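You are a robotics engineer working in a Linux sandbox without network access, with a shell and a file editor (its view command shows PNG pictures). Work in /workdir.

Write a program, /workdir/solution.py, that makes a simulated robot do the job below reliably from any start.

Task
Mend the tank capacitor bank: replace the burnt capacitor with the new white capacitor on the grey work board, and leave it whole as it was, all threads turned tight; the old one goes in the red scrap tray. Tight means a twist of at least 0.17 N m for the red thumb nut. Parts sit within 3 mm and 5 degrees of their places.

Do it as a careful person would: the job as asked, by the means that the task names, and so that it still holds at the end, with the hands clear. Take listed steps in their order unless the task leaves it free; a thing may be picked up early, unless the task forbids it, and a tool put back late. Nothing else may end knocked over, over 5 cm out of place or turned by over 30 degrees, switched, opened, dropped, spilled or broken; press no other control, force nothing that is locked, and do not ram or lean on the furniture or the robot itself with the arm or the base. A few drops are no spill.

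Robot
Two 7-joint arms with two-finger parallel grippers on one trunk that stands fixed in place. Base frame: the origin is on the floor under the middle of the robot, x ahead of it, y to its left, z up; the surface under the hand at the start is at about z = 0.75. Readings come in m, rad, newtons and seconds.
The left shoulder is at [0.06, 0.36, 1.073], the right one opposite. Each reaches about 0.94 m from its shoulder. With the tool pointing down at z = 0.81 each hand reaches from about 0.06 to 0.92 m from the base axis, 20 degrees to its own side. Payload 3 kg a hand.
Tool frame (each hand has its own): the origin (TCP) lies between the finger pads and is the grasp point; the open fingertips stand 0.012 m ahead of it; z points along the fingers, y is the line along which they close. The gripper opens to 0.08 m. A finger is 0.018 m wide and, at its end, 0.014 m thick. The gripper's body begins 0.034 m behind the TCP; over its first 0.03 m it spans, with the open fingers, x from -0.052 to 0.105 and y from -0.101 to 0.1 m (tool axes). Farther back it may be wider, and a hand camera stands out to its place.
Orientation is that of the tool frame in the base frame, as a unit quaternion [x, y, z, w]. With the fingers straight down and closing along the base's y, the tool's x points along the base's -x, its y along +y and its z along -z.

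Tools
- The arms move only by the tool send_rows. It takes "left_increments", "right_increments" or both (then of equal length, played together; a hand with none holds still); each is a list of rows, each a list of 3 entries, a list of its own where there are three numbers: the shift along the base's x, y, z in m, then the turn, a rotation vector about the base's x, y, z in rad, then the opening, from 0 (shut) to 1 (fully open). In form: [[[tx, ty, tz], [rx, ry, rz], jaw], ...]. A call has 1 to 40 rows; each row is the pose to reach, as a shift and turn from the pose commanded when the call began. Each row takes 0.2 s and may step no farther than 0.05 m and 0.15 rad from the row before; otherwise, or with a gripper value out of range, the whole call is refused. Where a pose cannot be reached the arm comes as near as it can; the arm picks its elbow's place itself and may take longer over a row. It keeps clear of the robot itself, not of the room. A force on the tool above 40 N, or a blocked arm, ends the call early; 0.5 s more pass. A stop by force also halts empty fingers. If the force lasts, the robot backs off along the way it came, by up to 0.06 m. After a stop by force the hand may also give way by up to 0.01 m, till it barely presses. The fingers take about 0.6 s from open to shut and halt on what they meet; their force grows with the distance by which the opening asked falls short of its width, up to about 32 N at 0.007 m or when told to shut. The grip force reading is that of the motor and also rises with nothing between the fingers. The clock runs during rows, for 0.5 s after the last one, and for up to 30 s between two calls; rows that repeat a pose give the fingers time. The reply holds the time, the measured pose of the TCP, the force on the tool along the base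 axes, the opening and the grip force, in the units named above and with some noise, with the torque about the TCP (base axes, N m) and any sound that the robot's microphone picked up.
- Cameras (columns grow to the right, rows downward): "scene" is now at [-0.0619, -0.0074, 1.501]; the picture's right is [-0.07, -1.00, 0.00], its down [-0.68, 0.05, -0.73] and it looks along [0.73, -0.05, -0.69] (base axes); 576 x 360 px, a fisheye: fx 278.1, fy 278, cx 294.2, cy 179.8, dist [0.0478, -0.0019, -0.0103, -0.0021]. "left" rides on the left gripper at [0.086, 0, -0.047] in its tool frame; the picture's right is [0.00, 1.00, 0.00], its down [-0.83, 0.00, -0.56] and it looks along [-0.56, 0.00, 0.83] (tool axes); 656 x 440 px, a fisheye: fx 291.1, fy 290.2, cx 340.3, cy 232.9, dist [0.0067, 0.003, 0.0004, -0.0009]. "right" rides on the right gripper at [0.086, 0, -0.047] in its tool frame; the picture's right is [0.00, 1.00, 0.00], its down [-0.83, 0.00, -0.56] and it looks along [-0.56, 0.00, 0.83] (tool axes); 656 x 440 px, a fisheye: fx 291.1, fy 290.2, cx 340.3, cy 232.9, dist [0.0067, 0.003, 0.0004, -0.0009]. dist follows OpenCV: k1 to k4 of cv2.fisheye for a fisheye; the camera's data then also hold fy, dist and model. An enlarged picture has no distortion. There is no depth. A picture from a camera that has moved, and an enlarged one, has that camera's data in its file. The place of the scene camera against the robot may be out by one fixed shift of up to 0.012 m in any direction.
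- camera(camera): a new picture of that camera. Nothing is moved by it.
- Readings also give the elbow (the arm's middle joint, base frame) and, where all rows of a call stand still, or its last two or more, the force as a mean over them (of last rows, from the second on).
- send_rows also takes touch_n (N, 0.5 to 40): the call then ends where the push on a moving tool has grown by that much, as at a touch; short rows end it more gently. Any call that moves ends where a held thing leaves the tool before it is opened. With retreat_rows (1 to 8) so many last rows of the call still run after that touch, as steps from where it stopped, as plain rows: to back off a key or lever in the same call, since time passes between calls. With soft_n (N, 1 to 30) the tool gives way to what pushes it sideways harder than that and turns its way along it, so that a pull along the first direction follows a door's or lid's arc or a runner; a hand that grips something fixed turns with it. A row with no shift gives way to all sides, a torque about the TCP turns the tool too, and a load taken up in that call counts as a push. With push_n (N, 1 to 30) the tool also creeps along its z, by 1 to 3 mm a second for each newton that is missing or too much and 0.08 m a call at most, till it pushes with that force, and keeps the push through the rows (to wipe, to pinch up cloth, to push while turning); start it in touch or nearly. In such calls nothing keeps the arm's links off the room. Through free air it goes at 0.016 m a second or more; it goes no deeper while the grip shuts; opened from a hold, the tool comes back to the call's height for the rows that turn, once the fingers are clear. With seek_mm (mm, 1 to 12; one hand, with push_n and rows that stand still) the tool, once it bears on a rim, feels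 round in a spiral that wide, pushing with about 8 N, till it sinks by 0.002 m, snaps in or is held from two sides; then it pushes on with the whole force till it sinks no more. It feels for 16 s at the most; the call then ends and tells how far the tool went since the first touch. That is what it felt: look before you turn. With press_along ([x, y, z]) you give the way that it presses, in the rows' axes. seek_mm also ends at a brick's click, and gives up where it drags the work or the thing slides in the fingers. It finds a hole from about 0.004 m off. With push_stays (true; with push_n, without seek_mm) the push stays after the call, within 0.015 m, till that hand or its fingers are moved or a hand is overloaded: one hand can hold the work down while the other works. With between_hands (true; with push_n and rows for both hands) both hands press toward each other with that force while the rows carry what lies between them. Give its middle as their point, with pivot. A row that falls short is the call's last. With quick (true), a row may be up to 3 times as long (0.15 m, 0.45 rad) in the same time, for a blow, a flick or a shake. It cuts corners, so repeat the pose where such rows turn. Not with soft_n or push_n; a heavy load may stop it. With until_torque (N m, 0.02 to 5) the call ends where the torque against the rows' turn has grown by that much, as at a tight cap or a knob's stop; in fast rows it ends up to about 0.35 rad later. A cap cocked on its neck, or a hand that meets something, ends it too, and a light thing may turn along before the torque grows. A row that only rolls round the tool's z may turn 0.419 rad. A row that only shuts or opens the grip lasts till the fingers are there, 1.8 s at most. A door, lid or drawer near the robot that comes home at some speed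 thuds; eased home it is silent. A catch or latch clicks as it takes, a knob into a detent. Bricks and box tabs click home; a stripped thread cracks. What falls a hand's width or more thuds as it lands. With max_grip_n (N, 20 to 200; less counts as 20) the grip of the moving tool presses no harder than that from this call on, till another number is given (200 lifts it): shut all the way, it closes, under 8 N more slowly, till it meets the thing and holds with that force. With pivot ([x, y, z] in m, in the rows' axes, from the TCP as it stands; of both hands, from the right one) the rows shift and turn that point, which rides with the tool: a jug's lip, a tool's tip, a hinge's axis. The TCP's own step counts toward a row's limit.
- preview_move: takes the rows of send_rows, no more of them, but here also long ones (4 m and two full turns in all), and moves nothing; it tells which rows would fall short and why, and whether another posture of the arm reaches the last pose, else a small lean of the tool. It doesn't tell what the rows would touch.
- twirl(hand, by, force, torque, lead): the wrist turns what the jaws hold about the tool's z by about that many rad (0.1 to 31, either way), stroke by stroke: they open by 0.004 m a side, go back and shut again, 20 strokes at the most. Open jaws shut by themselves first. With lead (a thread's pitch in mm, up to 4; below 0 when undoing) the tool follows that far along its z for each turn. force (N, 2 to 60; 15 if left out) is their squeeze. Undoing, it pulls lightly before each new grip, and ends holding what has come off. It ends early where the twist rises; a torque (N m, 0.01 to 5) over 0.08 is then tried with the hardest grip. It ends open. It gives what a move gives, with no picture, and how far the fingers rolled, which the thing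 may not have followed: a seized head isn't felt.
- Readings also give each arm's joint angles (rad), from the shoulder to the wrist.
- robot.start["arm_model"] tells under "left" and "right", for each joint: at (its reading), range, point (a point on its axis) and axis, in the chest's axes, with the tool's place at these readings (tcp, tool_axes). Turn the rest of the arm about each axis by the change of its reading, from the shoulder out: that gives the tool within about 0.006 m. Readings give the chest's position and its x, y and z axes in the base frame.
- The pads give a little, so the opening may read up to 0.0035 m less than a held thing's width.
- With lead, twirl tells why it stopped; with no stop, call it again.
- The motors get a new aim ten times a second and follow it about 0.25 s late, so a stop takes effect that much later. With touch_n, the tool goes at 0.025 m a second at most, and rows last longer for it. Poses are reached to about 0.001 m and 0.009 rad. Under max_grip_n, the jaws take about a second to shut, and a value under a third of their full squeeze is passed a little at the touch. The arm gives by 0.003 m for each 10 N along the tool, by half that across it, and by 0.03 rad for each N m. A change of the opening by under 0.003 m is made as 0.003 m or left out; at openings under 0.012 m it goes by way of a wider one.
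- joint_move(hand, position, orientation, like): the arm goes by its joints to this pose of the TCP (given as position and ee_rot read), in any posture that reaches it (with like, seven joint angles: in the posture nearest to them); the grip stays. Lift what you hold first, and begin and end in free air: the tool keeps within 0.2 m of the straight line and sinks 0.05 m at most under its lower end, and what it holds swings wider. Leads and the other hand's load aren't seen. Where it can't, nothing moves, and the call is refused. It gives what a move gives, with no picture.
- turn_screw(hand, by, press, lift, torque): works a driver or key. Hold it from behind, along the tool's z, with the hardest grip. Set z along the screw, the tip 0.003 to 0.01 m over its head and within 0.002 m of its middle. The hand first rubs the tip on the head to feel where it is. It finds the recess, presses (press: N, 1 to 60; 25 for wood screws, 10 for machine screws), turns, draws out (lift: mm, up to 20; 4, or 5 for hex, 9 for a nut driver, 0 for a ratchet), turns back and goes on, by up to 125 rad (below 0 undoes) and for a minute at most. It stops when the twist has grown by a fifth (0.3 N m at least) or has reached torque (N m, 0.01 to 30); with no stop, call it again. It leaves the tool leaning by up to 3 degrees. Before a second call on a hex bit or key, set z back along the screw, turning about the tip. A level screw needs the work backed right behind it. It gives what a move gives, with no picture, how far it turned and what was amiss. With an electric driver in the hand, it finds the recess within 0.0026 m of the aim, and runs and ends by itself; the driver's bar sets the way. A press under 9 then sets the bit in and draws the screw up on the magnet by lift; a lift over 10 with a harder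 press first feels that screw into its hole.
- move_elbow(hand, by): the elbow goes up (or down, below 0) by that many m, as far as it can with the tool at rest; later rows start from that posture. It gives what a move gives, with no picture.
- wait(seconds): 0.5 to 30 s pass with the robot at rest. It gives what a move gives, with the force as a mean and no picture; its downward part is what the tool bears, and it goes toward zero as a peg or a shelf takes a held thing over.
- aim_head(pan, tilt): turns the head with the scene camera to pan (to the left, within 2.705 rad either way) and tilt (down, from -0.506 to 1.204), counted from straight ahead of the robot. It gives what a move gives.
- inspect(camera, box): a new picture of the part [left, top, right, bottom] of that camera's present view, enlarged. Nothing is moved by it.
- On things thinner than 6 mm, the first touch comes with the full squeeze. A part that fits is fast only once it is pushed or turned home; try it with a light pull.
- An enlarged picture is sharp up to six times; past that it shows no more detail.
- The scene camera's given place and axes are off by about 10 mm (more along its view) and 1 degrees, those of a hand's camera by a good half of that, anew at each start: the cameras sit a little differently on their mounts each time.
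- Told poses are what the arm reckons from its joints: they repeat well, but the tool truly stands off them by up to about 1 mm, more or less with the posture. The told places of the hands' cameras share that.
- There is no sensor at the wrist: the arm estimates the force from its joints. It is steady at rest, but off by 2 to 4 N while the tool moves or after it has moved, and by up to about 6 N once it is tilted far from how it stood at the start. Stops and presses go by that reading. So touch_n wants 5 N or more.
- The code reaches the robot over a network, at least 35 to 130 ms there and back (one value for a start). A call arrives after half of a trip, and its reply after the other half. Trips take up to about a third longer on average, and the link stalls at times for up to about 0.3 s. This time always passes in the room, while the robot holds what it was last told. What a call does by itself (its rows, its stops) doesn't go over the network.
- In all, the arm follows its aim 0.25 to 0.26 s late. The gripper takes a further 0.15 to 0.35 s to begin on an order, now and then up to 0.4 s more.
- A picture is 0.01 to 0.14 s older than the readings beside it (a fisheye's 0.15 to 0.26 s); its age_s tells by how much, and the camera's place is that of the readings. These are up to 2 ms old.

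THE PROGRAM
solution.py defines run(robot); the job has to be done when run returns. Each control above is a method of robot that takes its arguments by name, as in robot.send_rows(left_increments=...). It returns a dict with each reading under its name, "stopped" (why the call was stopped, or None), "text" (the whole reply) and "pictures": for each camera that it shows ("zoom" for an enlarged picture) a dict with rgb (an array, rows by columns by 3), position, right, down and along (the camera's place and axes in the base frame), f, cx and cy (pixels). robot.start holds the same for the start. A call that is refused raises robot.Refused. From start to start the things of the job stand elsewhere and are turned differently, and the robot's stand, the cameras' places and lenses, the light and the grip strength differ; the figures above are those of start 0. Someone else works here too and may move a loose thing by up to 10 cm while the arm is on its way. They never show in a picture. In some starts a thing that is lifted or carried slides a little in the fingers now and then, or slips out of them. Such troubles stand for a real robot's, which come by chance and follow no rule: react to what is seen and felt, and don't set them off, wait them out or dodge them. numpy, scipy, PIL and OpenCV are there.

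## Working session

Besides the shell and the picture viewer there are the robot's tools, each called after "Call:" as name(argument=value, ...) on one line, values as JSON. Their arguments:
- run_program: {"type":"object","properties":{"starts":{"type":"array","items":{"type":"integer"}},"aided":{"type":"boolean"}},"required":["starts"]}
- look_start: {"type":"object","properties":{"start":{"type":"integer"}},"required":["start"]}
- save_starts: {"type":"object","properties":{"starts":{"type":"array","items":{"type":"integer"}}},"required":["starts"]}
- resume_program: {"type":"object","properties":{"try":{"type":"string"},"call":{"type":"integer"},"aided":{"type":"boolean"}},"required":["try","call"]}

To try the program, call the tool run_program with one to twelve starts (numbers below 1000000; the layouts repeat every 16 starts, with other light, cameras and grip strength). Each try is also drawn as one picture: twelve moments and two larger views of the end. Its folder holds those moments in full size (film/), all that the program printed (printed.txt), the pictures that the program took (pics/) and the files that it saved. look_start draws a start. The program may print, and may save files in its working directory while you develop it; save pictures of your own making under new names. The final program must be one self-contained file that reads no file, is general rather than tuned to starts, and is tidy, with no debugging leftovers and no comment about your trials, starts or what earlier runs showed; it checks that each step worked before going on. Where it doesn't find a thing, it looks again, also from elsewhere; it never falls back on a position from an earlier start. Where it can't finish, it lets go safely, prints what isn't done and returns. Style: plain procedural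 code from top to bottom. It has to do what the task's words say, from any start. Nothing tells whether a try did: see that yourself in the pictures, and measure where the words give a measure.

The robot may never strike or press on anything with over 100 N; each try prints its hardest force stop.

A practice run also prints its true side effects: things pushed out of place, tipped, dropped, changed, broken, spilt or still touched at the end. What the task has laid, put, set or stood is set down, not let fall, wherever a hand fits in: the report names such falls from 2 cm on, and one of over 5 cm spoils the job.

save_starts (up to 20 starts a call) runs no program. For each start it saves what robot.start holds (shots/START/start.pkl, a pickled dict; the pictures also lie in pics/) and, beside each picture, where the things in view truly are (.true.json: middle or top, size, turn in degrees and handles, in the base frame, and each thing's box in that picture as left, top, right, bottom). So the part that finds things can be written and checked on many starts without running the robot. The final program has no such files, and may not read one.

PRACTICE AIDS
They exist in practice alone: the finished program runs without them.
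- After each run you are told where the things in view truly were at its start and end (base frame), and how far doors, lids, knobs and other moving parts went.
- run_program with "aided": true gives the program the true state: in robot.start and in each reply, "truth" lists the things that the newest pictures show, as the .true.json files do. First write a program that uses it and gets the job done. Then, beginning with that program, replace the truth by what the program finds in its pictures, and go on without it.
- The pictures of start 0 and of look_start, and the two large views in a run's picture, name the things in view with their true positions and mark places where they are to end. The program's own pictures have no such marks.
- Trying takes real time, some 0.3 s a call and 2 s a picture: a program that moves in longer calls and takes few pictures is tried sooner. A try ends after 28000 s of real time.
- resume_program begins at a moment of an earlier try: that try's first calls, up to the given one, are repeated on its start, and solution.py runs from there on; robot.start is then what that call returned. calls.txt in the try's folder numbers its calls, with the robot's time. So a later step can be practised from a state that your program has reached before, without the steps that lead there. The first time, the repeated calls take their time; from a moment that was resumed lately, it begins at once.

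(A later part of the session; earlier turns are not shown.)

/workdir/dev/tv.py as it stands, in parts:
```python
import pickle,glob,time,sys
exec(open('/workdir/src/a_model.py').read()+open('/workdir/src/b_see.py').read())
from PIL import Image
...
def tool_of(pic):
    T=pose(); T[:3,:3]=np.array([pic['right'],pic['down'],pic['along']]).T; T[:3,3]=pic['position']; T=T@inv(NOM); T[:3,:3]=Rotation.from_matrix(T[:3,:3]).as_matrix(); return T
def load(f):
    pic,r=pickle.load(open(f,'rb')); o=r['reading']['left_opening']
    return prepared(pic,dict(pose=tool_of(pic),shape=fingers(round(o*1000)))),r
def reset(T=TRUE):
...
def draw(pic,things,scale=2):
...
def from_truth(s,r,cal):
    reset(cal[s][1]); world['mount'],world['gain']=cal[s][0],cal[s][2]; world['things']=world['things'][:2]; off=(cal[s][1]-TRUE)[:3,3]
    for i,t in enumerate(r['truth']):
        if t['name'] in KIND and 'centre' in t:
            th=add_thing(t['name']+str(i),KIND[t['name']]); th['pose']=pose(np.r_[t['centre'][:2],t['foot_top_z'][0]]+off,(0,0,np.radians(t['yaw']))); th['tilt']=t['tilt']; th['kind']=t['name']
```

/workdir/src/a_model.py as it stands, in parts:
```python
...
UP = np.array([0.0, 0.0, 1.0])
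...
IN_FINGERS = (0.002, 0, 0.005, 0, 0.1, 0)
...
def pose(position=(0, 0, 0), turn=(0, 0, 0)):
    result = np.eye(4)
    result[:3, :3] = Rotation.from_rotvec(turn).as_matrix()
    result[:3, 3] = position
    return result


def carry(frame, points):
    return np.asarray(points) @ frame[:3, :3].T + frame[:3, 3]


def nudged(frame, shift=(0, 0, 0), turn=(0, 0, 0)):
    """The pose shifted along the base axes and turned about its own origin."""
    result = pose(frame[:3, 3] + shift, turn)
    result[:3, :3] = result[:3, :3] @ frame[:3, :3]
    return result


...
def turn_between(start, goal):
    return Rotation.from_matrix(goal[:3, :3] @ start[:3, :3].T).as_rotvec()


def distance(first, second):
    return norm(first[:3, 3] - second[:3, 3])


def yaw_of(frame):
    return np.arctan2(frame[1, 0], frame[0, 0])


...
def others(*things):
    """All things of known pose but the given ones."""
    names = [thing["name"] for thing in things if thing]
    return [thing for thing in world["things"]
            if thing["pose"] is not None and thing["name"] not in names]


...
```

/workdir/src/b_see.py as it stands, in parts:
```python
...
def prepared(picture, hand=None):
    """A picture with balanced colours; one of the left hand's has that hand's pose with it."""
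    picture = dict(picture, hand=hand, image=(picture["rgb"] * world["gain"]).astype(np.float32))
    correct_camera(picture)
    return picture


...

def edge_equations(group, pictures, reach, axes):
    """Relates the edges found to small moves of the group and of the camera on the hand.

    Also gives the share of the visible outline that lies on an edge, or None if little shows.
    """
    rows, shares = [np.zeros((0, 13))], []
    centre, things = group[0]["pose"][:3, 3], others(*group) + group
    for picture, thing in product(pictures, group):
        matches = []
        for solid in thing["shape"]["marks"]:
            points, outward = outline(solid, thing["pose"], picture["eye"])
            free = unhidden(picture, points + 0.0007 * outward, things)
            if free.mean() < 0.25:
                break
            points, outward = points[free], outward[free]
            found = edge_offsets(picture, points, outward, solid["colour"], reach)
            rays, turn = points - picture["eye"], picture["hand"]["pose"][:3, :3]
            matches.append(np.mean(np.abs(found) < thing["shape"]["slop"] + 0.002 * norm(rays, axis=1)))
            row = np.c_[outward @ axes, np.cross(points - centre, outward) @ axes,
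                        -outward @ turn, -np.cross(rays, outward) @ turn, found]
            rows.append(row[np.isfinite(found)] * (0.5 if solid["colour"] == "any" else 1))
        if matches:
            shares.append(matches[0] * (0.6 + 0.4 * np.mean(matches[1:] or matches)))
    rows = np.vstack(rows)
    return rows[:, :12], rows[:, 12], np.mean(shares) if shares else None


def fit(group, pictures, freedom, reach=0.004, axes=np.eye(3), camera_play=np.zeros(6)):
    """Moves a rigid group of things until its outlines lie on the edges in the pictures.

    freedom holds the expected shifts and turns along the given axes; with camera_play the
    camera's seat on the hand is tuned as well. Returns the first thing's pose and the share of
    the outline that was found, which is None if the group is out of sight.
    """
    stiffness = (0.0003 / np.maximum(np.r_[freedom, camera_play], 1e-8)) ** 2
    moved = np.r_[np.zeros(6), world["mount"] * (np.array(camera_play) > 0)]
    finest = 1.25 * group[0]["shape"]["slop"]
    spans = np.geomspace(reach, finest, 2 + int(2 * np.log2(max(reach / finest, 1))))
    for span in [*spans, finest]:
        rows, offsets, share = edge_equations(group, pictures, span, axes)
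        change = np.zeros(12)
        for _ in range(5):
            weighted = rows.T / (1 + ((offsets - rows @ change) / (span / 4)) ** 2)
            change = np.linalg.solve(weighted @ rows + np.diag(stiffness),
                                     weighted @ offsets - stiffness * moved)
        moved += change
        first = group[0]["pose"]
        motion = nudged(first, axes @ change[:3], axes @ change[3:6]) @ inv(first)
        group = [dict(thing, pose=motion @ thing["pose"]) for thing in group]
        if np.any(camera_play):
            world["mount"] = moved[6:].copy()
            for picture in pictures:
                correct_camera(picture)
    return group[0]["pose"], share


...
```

```bash
cd /workdir; cat > dev/t4.py <<'E'
exec(open('/workdir/dev/tv.py').read())
cal=pickle.load(open('dev/cal.pkl','rb')); R={}
H={'nut':('red thumb nut',.014),'sleeve':('blue spacer sleeve',.016),'bar':('copper bus bar',.0205),'guard':('yellow guard',.018),'new':('white capacitor',.046),'burnt':('burnt capacitor',.046)}
for s in (2,6,7,9,13):
    ref={}
    for f in sorted(glob.glob(f'runs/007_start{s}/p*.pkl')):
        tag=f.split('/')[-1][5:-4]
        if '_z' in tag or not tag.endswith(('shut','aim','prelay')): continue
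        from_truth(s,pickle.load(open(f,'rb'))[1],cal); p,r=load(f); k=tag.split('_')[0].rstrip('2'); T=p['hand']['pose']
        c=[t for t in others() if t.get('kind')==H[k][0] and norm((t['pose']-T)[:2,3])<0.01]
        if not c or r['reading']['left_opening']<0.01: continue
        t=c[0]; t['pose']=pose(T[:3,3]-UP*H[k][1],UP*(yaw_of(T)-np.pi/2)); out=[]
        for fr in (IN_FINGERS,(0,0,0.005,0,0,0),(0.002,0,0.005,0,0,0)):
            F,share=fit([t],[p],fr,0.008,T[:3,:3]); a=carry(inv(T),carry(F,(0,0,H[k][1]-.006)))-carry(inv(T),carry(t['pose'],(0,0,H[k][1]-.006))); w=T[:3,:3].T@turn_between(t['pose'],F)
            out+=[a[0]*1e3,a[2]*1e3,np.degrees(w[1]),share or 0]
        out=np.array(out)
        if tag.endswith('shut'): ref[k]=out; R.setdefault((k,'abs'),[]).append(out)
        elif k in ref: d=out-ref.pop(k); d[3::4]=out[3::4]; R.setdefault((k,'diff'),[]).append(d)
np.set_printoptions(linewidth=200,suppress=True)
for k in sorted(R):
    a=np.array(R[k]); print(k,len(a)); print('   mean',a.mean(0).round(2)); print('   std ',a.std(0).round(2)); m=abs(a).max(0); m[3::4]=a[:,3::4].min(0); print('   max ',m.round(2))
E
python dev/t4.py
```

```text
('bar', 'abs') 10
   mean [-3.24  1.27 -0.57  0.73 -0.   -0.56  0.    0.82 -3.41  1.85  0.    0.8 ]
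   std  [3.08 2.34 8.03 0.21 0.   1.01 0.   0.19 4.31 2.78 0.   0.2 ]
   max  [ 8.9   5.46 16.78  0.42  0.    2.94  0.    0.42 10.64  5.98  0.    0.47]
('bar', 'diff') 9
   mean [-0.93  0.08  4.1   0.73 -0.   -0.19  0.    0.93 -0.25 -0.04 -0.    0.88]
   std  [2.91 2.21 9.96 0.18 0.   1.55 0.   0.11 3.67 2.57 0.   0.16]
   max  [ 6.16  6.12 21.62  0.51  0.    3.45  0.    0.62  7.68  6.22  0.    0.54]
('burnt', 'abs') 5
   mean [  8.5   -2.47 -10.27   0.26   0.     0.8   -0.     0.31   0.95  -1.5   -0.     0.31]
   std  [8.92 3.78 9.93 0.1  0.   0.72 0.   0.08 0.65 3.55 0.   0.11]
   max  [24.47  7.78 28.48  0.12  0.    1.44  0.    0.2   1.77  8.4   0.    0.12]
('burnt', 'diff') 5
   mean [-7.74  3.49  8.74  0.97 -0.    0.37 -0.    0.95 -1.36  2.86 -0.    0.95]
   std  [ 9.4   3.28 10.55  0.01  0.    0.94  0.    0.03  1.13  3.78  0.    0.01]
   max  [25.37  9.37 27.71  0.95  0.    2.23  0.    0.91  2.75 10.08  0.    0.93]
('guard', 'abs') 10
   mean [ 0.5  -0.28  0.63  0.99 -0.    0.28  0.    0.96  0.44 -0.22  0.    0.99]
   std  [1.22 1.45 0.2  0.01 0.   0.68 0.   0.1  1.25 1.48 0.   0.02]
   max  [3.27 3.43 0.99 0.96 0.   1.41 0.   0.67 3.26 3.38 0.   0.94]
('guard', 'diff') 10
   mean [ 0.07  0.26 -0.05  0.98  0.    0.36  0.    0.94  0.06  0.27 -0.    0.98]
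   std  [0.22 0.88 0.19 0.06 0.   1.18 0.   0.13 0.24 0.87 0.   0.06]
   max  [0.67 2.9  0.4  0.79 0.   3.9  0.   0.56 0.7  2.86 0.   0.79]
('new', 'abs') 5
   mean [-1.55  1.21 -0.89  0.87 -0.    0.39  0.    0.9  -1.47  1.13 -0.    0.92]
   std  [1.51 1.24 0.29 0.06 0.   0.56 0.   0.04 1.78 1.36 0.   0.03]
   max  [3.32 2.6  1.27 0.76 0.   1.43 0.   0.84 3.52 2.38 0.   0.88]
('new', 'diff') 5
   mean [ 4.96 -4.09 -2.13  0.71  0.    0.06  0.    0.66  0.7  -0.25  0.    0.65]
   std  [3.17 3.12 3.94 0.07 0.   0.16 0.   0.05 0.38 0.18 0.   0.06]
   max  [9.13 7.93 7.07 0.65 0.   0.34 0.   0.57 1.24 0.53 0.   0.56]
('nut', 'abs') 10
   mean [ 0.93 -0.42 -1.41  0.96  0.    0.04 -0.    0.95  1.7  -0.96 -0.    0.95]
   std  [0.46 1.   0.8  0.04 0.   0.89 0.   0.05 0.65 1.08 0.   0.04]
   max  [1.46 2.03 2.62 0.86 0.   1.66 0.   0.83 2.59 2.95 0.   0.86]
('nut', 'diff') 9
   mean [-0.55  0.58 -0.19  0.97 -0.    0.27  0.    0.97 -0.42  0.5  -0.    0.96]
   std  [0.88 0.95 0.76 0.04 0.   0.65 0.   0.05 0.58 0.74 0.   0.06]
   max  [1.86 2.82 1.37 0.86 0.   2.09 0.   0.83 1.58 2.35 0.   0.8 ]
('sleeve', 'abs') 20
   mean [ 0.68 -0.34 -2.08  0.88  0.    0.01 -0.    0.87  0.81 -0.51 -0.    0.88]
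   std  [0.95 1.02 0.87 0.3  0.   0.66 0.   0.29 0.89 0.99 0.   0.3 ]
   max  [3.96 3.54 3.77 0.   0.   1.23 0.   0.   3.9  3.6  0.   0.  ]
('sleeve', 'diff') 20
   mean [-0.28 -0.15  0.71  0.99 -0.   -0.27  0.    0.99 -0.37 -0.06  0.    0.99]
   std  [1.   1.   1.81 0.02 0.   0.5  0.   0.02 1.   1.06 0.   0.02]
   max  [3.51 3.07 4.25 0.92 0.   2.02 0.   0.93 3.26 3.06 0.   0.93]
```

```bash
cd /workdir; cat > dev/t5.py <<'E'
import pickle,glob,numpy as np
H={'nut':'red thumb nut','sleeve':'blue spacer sleeve','bar':'copper bus bar','guard':'yellow guard','new':'white capacitor','burnt':'burnt capacitor'}
from scipy.spatial.transform import Rotation as Rot
for s in (2,3,5,6,7,8,9,13):
    ref={}; line=[]
    for f in sorted(glob.glob(f'runs/007_start{s}/p*.pkl')):
        tag=f.split('/')[-1][5:-4]
        if '_z' in tag or not tag.endswith(('shut','aim','prelay','held')): continue
        p,r=pickle.load(open(f,'rb')); k=tag.split('_')[0].rstrip('2'); P=np.array(r['reading']['left_position'])
        c=[t for t in r['truth'] if t['name']==H[k] and 'centre' in t and np.linalg.norm(np.array(t['centre'])-P)<0.03]
        if not c: continue
        t=min(c,key=lambda t:np.linalg.norm(np.array(t['centre'])-P)); R=Rot.from_quat(r['reading']['left_ee_rot'])
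        d=R.inv().apply(np.array(t['centre'])-P)*1e3
        if tag.endswith('shut') or (k=='nut' and tag=='nut_held'): ref[k]=d
        elif k in ref:
            e=d-ref[k]
            if abs(e).max()>1.6 or t['tilt']>1: line.append('%s %s t%d'%(f.split('/')[-1][:-4],e.round(1),t['tilt']))
    print(s,line)
E
python dev/t5.py; sed -i 's/^        elif k in ref: d=out-ref.pop(k); /        elif k in ref: d=out-ref.pop(k); abs(d[5])>1 and print(f,d[:3].round(1),d[5].round(1),out[7].round(2)); /' dev/t4.py; python dev/t4.py | grep runs
```

```text
2 ['p077_burnt_prelay [ 0.1 -2.   1. ] t0', 'p086_new_aim [0.1 2.  0. ] t1', 'p118_guard_aim [-0.2 -1.1  4.2] t0', 'p126_nut_aim [ 2.  -0.5 -0.1] t1']
3 []
5 ['p055_burnt_held [-0.3  0.   0.2] t3', 'p057_burnt_prelay [ 0.2 -0.6  0.6] t3', 'p066_new_aim [-1.5 -0.2 -0.9] t4']
6 []
7 []
8 ['p015_nut_prelay [0.2 0.4 1.7] t0']
9 ['p057_burnt_prelay [-0.1 -0.4  2.9] t0']
13 ['p123_nut2_held [-0.4  0.   2. ] t0', 'p124_nut_aim [-0.2 -0.7  2.6] t0']
runs/007_start2/p051_sleeve_prelay.pkl [ 1.4 -2.9 -1.8] -2.0 1.0
runs/007_start2/p067_bar_prelay.pkl [-6.2  6.1 -4.2] -1.9 0.99
runs/007_start2/p118_guard_aim.pkl [ 0.7  2.9 -0.4] 3.9 0.56
runs/007_start7/p047_bar_prelay.pkl [-1.6 -0.7 -1.6] -2.5 0.62
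runs/007_start9/p057_burnt_prelay.pkl [-1.4  2.8  2. ] 2.2 0.98
runs/007_start13/p074_bar_aim.pkl [-0.8 -0.8 19.4] 3.4 0.99
runs/007_start13/p124_nut_aim.pkl [-1.2  2.8 -1.2] 2.1 0.83
```

```bash
cd /workdir; python - <<'E'
s=open('src/b_see.py').read()
s=s.replace("def edge_equations(group, pictures, reach, axes):","def edge_equations(group, pictures, reach, about):")
s=s.replace('''    centre, things = group[0]["pose"][:3, 3], others(*group) + group''','''    centre, axes, things = about[:3, 3], about[:3, :3], others(*group) + group''')
s=s.replace("reach=0.004, axes=np.eye(3), camera_play","reach=0.004, about=None, camera_play")
s=s.replace('''    freedom holds the expected shifts and turns along the given axes; with camera_play the
    camera's seat on the hand is tuned as well. Returns the first thing's pose and the share of
    the outline that was found, which is None if the group is out of sight.
    """
''','''    freedom holds the expected shifts and turns, along the base axes or those of the frame about;
    with camera_play the camera's seat on the hand is tuned as well. Returns the first thing's pose
    and the share of the outline that was found, which is None if the group is out of sight.
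    """
    if about is None:
        middle = group[0]["shape"]["marks"][0]["corners"].mean(0)
        about = pose(carry(group[0]["pose"], middle))
''')
s=s.replace("edge_equations(group, pictures, span, axes)","edge_equations(group, pictures, span, about)")
s=s.replace('''        first = group[0]["pose"]
        motion = nudged(first, axes @ change[:3], axes @ change[3:6]) @ inv(first)
''','''        motion = about @ pose(change[:3], change[3:6]) @ inv(about)
        about = nudged(about, about[:3, :3] @ change[:3])
''')
open('src/b_see.py','w').write(s)
E
cat > dev/t4.py <<'E'
exec(open('/workdir/dev/tv.py').read())
cal=pickle.load(open('dev/cal.pkl','rb')); R={}; ims=[]
H={'nut':('red thumb nut',.014),'sleeve':('blue spacer sleeve',.016),'bar':('copper bus bar',.0205),'guard':('yellow guard',.018),'new':('white capacitor',.046),'burnt':('burnt capacitor',.046)}
for s in (2,6,7,9,13):
    for f in sorted(glob.glob(f'runs/007_start{s}/p*.pkl')):
        tag=f.split('/')[-1][5:-4]
        if '_z' in tag or not tag.endswith(('aim','prelay','held')): continue
        from_truth(s,pickle.load(open(f,'rb'))[1],cal); p,r=load(f); k=tag.split('_')[0].rstrip('2'); T=p['hand']['pose']
        c=[t for t in others() if t.get('kind')==H[k][0] and norm((t['pose']-T)[:2,3])<0.01 and distance(t['pose'],T)<0.06]
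        if not c or r['reading']['left_opening']<0.01: continue
        t=c[0]; true=T[2,3]-H[k][1]-t['pose'][2,3]; t['pose']=pose(T[:3,3]-UP*H[k][1],UP*(yaw_of(T)-np.pi/2)); out=[]
        for fr in ((0,0,0.005,0,0,0),(0,0,0.005,0,0.1,0)):
            res=[fit([dict(t,pose=nudged(t['pose'],-UP*d))],[p],fr,0.0025,T@pose((0,0,0.005))) for d in (0,0.003,0.006)]
            F,share=max(res,key=lambda x:(x[1] or 0)-10*distance(x[0],t['pose']))
            a=T[:3,:3].T@(F-t['pose'])[:3,3]; w=T[:3,:3].T@turn_between(t['pose'],F)
            out+=[a[0]*1e3,a[2]*1e3-true*1e3,np.degrees(w[1]),share or 0]
        R.setdefault(k,[]).append(out)
        if abs(out[1])>1.5 or abs(out[4])>1.2: print(f,round(true*1e3,1),np.round(out,1))
        if tag in('bar_aim','new_aim') and s in (2,13): ims.append(draw(p,[dict(t,pose=F)],3)[720:1320,500:1480])
np.set_printoptions(linewidth=200,suppress=True)
for k in sorted(R):
    a=np.array(R[k]); m=abs(a).max(0); m[3::4]=a[:,3::4].min(0); print(k,len(a),'mean',a.mean(0).round(2)[1:],'std ',a.std(0).round(2)[1:],'max ',m.round(2)[1:])
Image.fromarray(np.vstack([np.hstack(ims[i:i+2]) for i in range(0,len(ims),2)])).save('m.png')
E
python dev/t4.py
```

```text
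runs/007_start2/p017_nut_prelay.pkl 5.7 [ 0.   1.9 -0.   1.  -1.   2.4 -6.4  1. ]
runs/007_start2/p042_guard_held.pkl -2.6 [ 0.   1.8 -0.   0.8 -0.   1.8 -0.   0.9]
runs/007_start2/p043_guard_prelay.pkl -2.8 [ 0.   1.9 -0.   0.9 -0.   2.  -0.1  0.8]
runs/007_start2/p058_sleeve_held.pkl -3.6 [ 0.   2.9  0.   1.  -0.6  3.3 -3.3  1. ]
runs/007_start2/p059_sleeve_prelay.pkl -2.6 [0.  1.8 0.  1.  0.1 1.7 0.5 1. ]
runs/007_start2/p066_bar_held.pkl -3.7 [0.  2.5 0.  1.  0.2 2.3 0.8 1. ]
runs/007_start2/p067_bar_prelay.pkl -3.5 [ 0.   1.2  0.   1.   1.6 -0.2  6.   1. ]
runs/007_start2/p075_burnt_held.pkl -3.3 [-0.4  3.   0.   0.8  0.8  3.1  2.   0.8]
runs/007_start2/p077_burnt_prelay.pkl -3.9 [-0.4  3.7  0.   1.   1.4  3.6  2.8  1. ]
runs/007_start2/p085_new_held.pkl -3.6 [-0.4  3.9 -0.   0.9  0.4  4.2  1.1  0.9]
runs/007_start2/p086_new_aim.pkl -3.4 [0.  3.5 0.  0.6 0.4 3.7 0.6 0.6]
runs/007_start2/p101_sleeve2_held.pkl -2.3 [ 0.   1.6  0.   1.  -0.7  1.8 -3.7  1. ]
runs/007_start2/p102_sleeve_aim.pkl -2.5 [ 0.   1.9  0.   1.  -0.5  2.1 -2.7  1. ]
runs/007_start2/p109_sleeve2_held.pkl -3.9 [0.  2.7 0.  1.  0.  2.7 0.1 1. ]
runs/007_start2/p110_sleeve_aim.pkl -3.5 [ 0.   2.5  0.   1.  -1.1  3.1 -5.5  1. ]
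runs/007_start2/p117_guard2_held.pkl -3.3 [ 0.   3.4 -0.   0.7 -0.5  3.6 -2.   0.7]
runs/007_start2/p118_guard_aim.pkl -0.5 [ 0.   4.4 -0.   0.6 -1.1  4.9 -3.5  0.6]
runs/007_start2/p141_nut_aim.pkl -3.0 [ 0.   1.5 -0.   1.  -0.7  1.9 -4.8  1. ]
runs/007_start6/p077_burnt_prelay.pkl -0.1 [-0.8  1.5 -0.   0.9 -0.8  1.2 -1.2  1. ]
runs/007_start6/p086_new_aim.pkl 0.5 [-0.  -0.3  0.   0.6  1.5  0.6  2.5  0.6]
runs/007_start7/p057_burnt_prelay.pkl 0.0 [-0.   1.  -0.   1.  -1.6  1.1 -2.2  1. ]
runs/007_start7/p066_new_aim.pkl 1.5 [-0.8  0.6  0.   0.7  1.5  1.   2.8  0.7]
runs/007_start9/p066_new_aim.pkl 0.4 [-0.  -0.5  0.   0.7  1.6  0.1  2.2  0.7]
runs/007_start13/p055_burnt_held.pkl 0.7 [-0.8  0.5 -0.   0.8 -1.9  0.2 -2.6  0.8]
runs/007_start13/p057_burnt_prelay.pkl 0.5 [-0.   0.3 -0.   0.9 -1.4  0.5 -2.   1. ]
bar 18 mean [-0.1   0.    0.98  0.1  -0.18  0.35  0.98] std  [0.84 0.   0.02 0.41 0.75 1.5  0.02] max  [2.47 0.   0.93 1.62 2.3  6.   0.93]
burnt 10 mean [ 1.3  -0.    0.86 -0.61  1.27 -0.64  0.86] std  [1.12 0.   0.1  0.98 1.1  1.68 0.11] max  [3.65 0.   0.68 1.86 3.55 2.81 0.68]
guard 20 mean [0.51 0.   0.94 0.08 0.48 0.29 0.95] std  [1.33 0.   0.12 0.32 1.47 1.09 0.12] max  [4.38 0.   0.56 1.14 4.95 3.46 0.59]
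new 10 mean [0.84 0.   0.79 0.58 1.07 0.98 0.79] std  [1.47 0.   0.13 0.67 1.46 1.11 0.13] max  [3.87 0.   0.57 1.59 4.15 2.84 0.61]
nut 38 mean [ 0.32 -0.    0.99 -0.37  0.49 -2.3   0.99] std  [0.71 0.   0.04 0.23 0.82 1.5  0.03] max  [1.87 0.   0.83 1.   2.37 6.38 0.86]
sleeve 40 mean [ 0.06  0.    0.99 -0.07  0.1  -0.32  0.99] std  [1.03 0.   0.02 0.41 1.12 2.07 0.02] max  [2.88 0.   0.92 1.05 3.29 5.48 0.92]Traceback (most recent call last):
  File "/workdir/dev/t4.py", line 23, in <module>
    Image.fromarray(np.vstack([np.hstack(ims[i:i+2]) for i in range(0,len(ims),2)])).save('m.png')
                    ~~~~~~~~~^^^^^^^^^^^^^^^^^^^^^^^^^^^^^^^^^^^^^^^^^^^^^^^^^^^^^^
    return _nx.concatenate(arrs, 0, dtype=dtype, casting=casting)
           ~~~~~~~~~~~~~~~^^^^^^^^^^^^^^^^^^^^^^^^^^^^^^^^^^^^^^^
ValueError: all the input array dimensions except for the concatenation axis must match exactly, but along dimension 1, the array at index 0 has size 1960 and the array at index 1 has size 980
```

View /workdir/m.png

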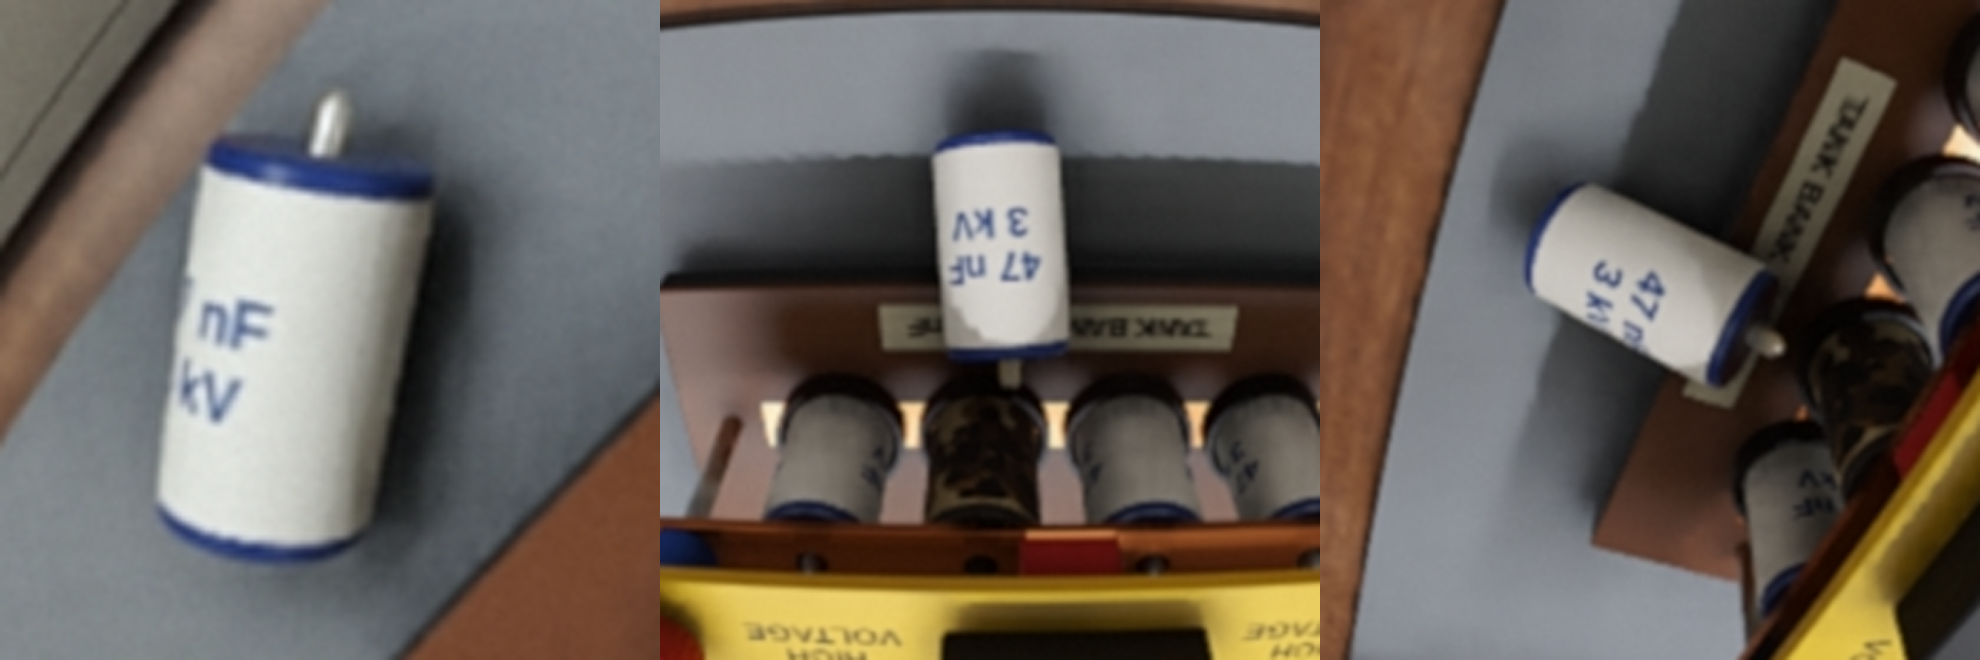

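```bash
cd /workdir; python - <<'E'
s=open('dev/tv.py').read()
s=s.replace("return prepared(pic,dict(pose=tool_of(pic),shape","rd=r['reading']; T=pose(rd['left_position'],Rotation.from_quat(rd['left_ee_rot']).as_rotvec())\n    return prepared(pic,dict(pose=T,shape")
open('dev/tv.py','w').write(s)
s=open('dev/t4.py').read()
s=s.replace("s in (2,13)","s in (2,9)")
open('dev/t4.py','w').write(s)
E
python dev/tv_cal.py | tail -8; python dev/t4.py
```

```text
    base [-0.04  0.1   0.04  1.  ] [0.26 0.2  0.05 0.01] [1.08 0.56 0.18 1.  ] 0.98
    guard [ 0.17 -0.05 -0.02  0.92] [0.41 0.23 0.1  0.11] [1.35 0.69 0.3  1.  ] 0.53
    nuts [ 0.04 -0.02 -0.02  0.97] [0.27 0.22 0.14 0.07] [1.25 0.61 0.57 1.  ] 0.77
    all [0.01 0.03 0.02 0.96] [0.22 0.16 0.06 0.04] [1.19 0.61 0.25 1.  ] 0.87
[[-0.15 -0.06 -0.05 -0.   -0.04  0.2  -0.19 -0.17  0.13 -0.06]
 [ 0.04  0.14  0.33  0.17 -0.02 -0.07  0.1   0.08  0.05  0.17]
 [ 0.07  0.09  0.06  0.04 -0.    0.01 -0.01  0.09  0.03  0.06]
 [ 1.    1.    1.    1.    1.    1.    0.99  1.    1.    1.  ]]
runs/007_start2/p077_burnt_prelay.pkl -0.6 [-0.8  2.3  0.   1.  -0.2  1.7 -0.2  1. ]
runs/007_start2/p085_new_held.pkl -0.2 [-0.4  1.6  0.   0.9 -0.4  1.7  0.1  0.9]
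runs/007_start6/p050_sleeve_held.pkl -0.2 [-0.  -1.1  0.   1.  -1.5 -0.6 -6.1  1. ]
runs/007_start6/p075_burnt_held.pkl 0.8 [-0.  -0.5 -0.   0.8 -1.9 -0.3 -2.7  0.8]
runs/007_start6/p077_burnt_prelay.pkl -0.2 [-0.   0.7 -0.   1.  -1.5  0.9 -2.1  1. ]
runs/007_start6/p086_new_aim.pkl 0.5 [-0.  -1.3  0.   0.6  3.5  0.4  5.4  0.6]
runs/007_start6/p094_bar_aim.pkl 0.3 [-0.  -1.5  0.   1.   0.1 -1.6  0.4  1. ]
runs/007_start7/p031_sleeve_prelay.pkl 0.3 [ 0.  -0.1 -0.   1.  -1.2  0.2 -6.3  1. ]
runs/007_start7/p055_burnt_held.pkl -0.1 [-0.9  1.5  0.   0.7 -0.5  1.1 -0.7  0.7]
runs/007_start7/p057_burnt_prelay.pkl 0.0 [-0.9  1.4 -0.   1.  -1.3  1.1 -1.8  1. ]
runs/007_start7/p066_new_aim.pkl 1.0 [-0.   0.3  0.   0.7  1.7  1.1  2.7  0.7]
runs/007_start9/p030_sleeve_held.pkl 0.2 [-0.  -1.  -0.   0.9 -2.1 -0.4 -8.5  1. ]
runs/007_start9/p055_burnt_held.pkl -0.1 [-0.4  0.5 -0.   0.8 -1.7  1.1 -1.   0.8]
runs/007_start9/p057_burnt_prelay.pkl 3.1 [-0.4 -0.3 -0.   1.  -1.4 -0.3 -2.   1. ]
runs/007_start9/p073_bar2_held.pkl 0.7 [ 0.  -1.8 -0.   1.  -0.4 -1.5 -1.4  1. ]
runs/007_start13/p055_burnt_held.pkl 0.5 [-0.  -0.2 -0.   0.8 -2.1 -0.  -3.   0.8]
runs/007_start13/p065_new_held.pkl -0.5 [-0.4  1.6  0.   1.  -0.   1.4 -0.   1. ]
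bar 18 mean [-0.42  0.    0.99  0.02 -0.42  0.06  0.99] std  [0.74 0.   0.01 0.23 0.71 0.78 0.01] max  [1.84 0.   0.96 0.51 1.58 1.57 0.96]
burnt 10 mean [ 0.69 -0.    0.87 -1.24  0.67 -1.63  0.86] std  [0.84 0.   0.1  0.6  0.65 0.85 0.09] max  [2.28 0.   0.72 2.12 1.74 3.   0.72]
guard 20 mean [-0.13  0.    0.99  0.21 -0.24  0.79  0.98] std  [0.68 0.   0.05 0.13 0.76 0.59 0.05] max  [1.43 0.   0.75 0.44 1.91 1.96 0.76]
new 10 mean [0.12 0.   0.76 0.51 0.43 1.07 0.77] std  [0.93 0.   0.13 1.24 0.78 1.75 0.13] max  [1.65 0.   0.58 3.54 1.65 5.35 0.6 ]
nut 38 mean [-0.14 -0.    0.99 -0.2  -0.05 -1.28  0.99] std  [0.61 0.   0.03 0.22 0.69 1.22 0.03] max  [1.3  0.   0.9  0.63 1.4  4.   0.9 ]
sleeve 40 mean [-0.36  0.    0.99 -0.1  -0.35 -0.38  1.  ] std  [0.64 0.   0.02 0.62 0.66 2.82 0.  ] max  [1.44 0.   0.92 2.08 1.78 8.53 1.  ]Traceback (most recent call last):
  File "/workdir/dev/t4.py", line 23, in <module>
    Image.fromarray(np.vstack([np.hstack(ims[i:i+2]) for i in range(0,len(ims),2)])).save('m.png')
                    ~~~~~~~~~^^^^^^^^^^^^^^^^^^^^^^^^^^^^^^^^^^^^^^^^^^^^^^^^^^^^^^
    return _nx.concatenate(arrs, 0, dtype=dtype, casting=casting)
           ~~~~~~~~~~~~~~~^^^^^^^^^^^^^^^^^^^^^^^^^^^^^^^^^^^^^^^
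ValueError: all the input array dimensions except for the concatenation axis must match exactly, but along dimension 1, the array at index 0 has size 1960 and the array at index 1 has size 980
```

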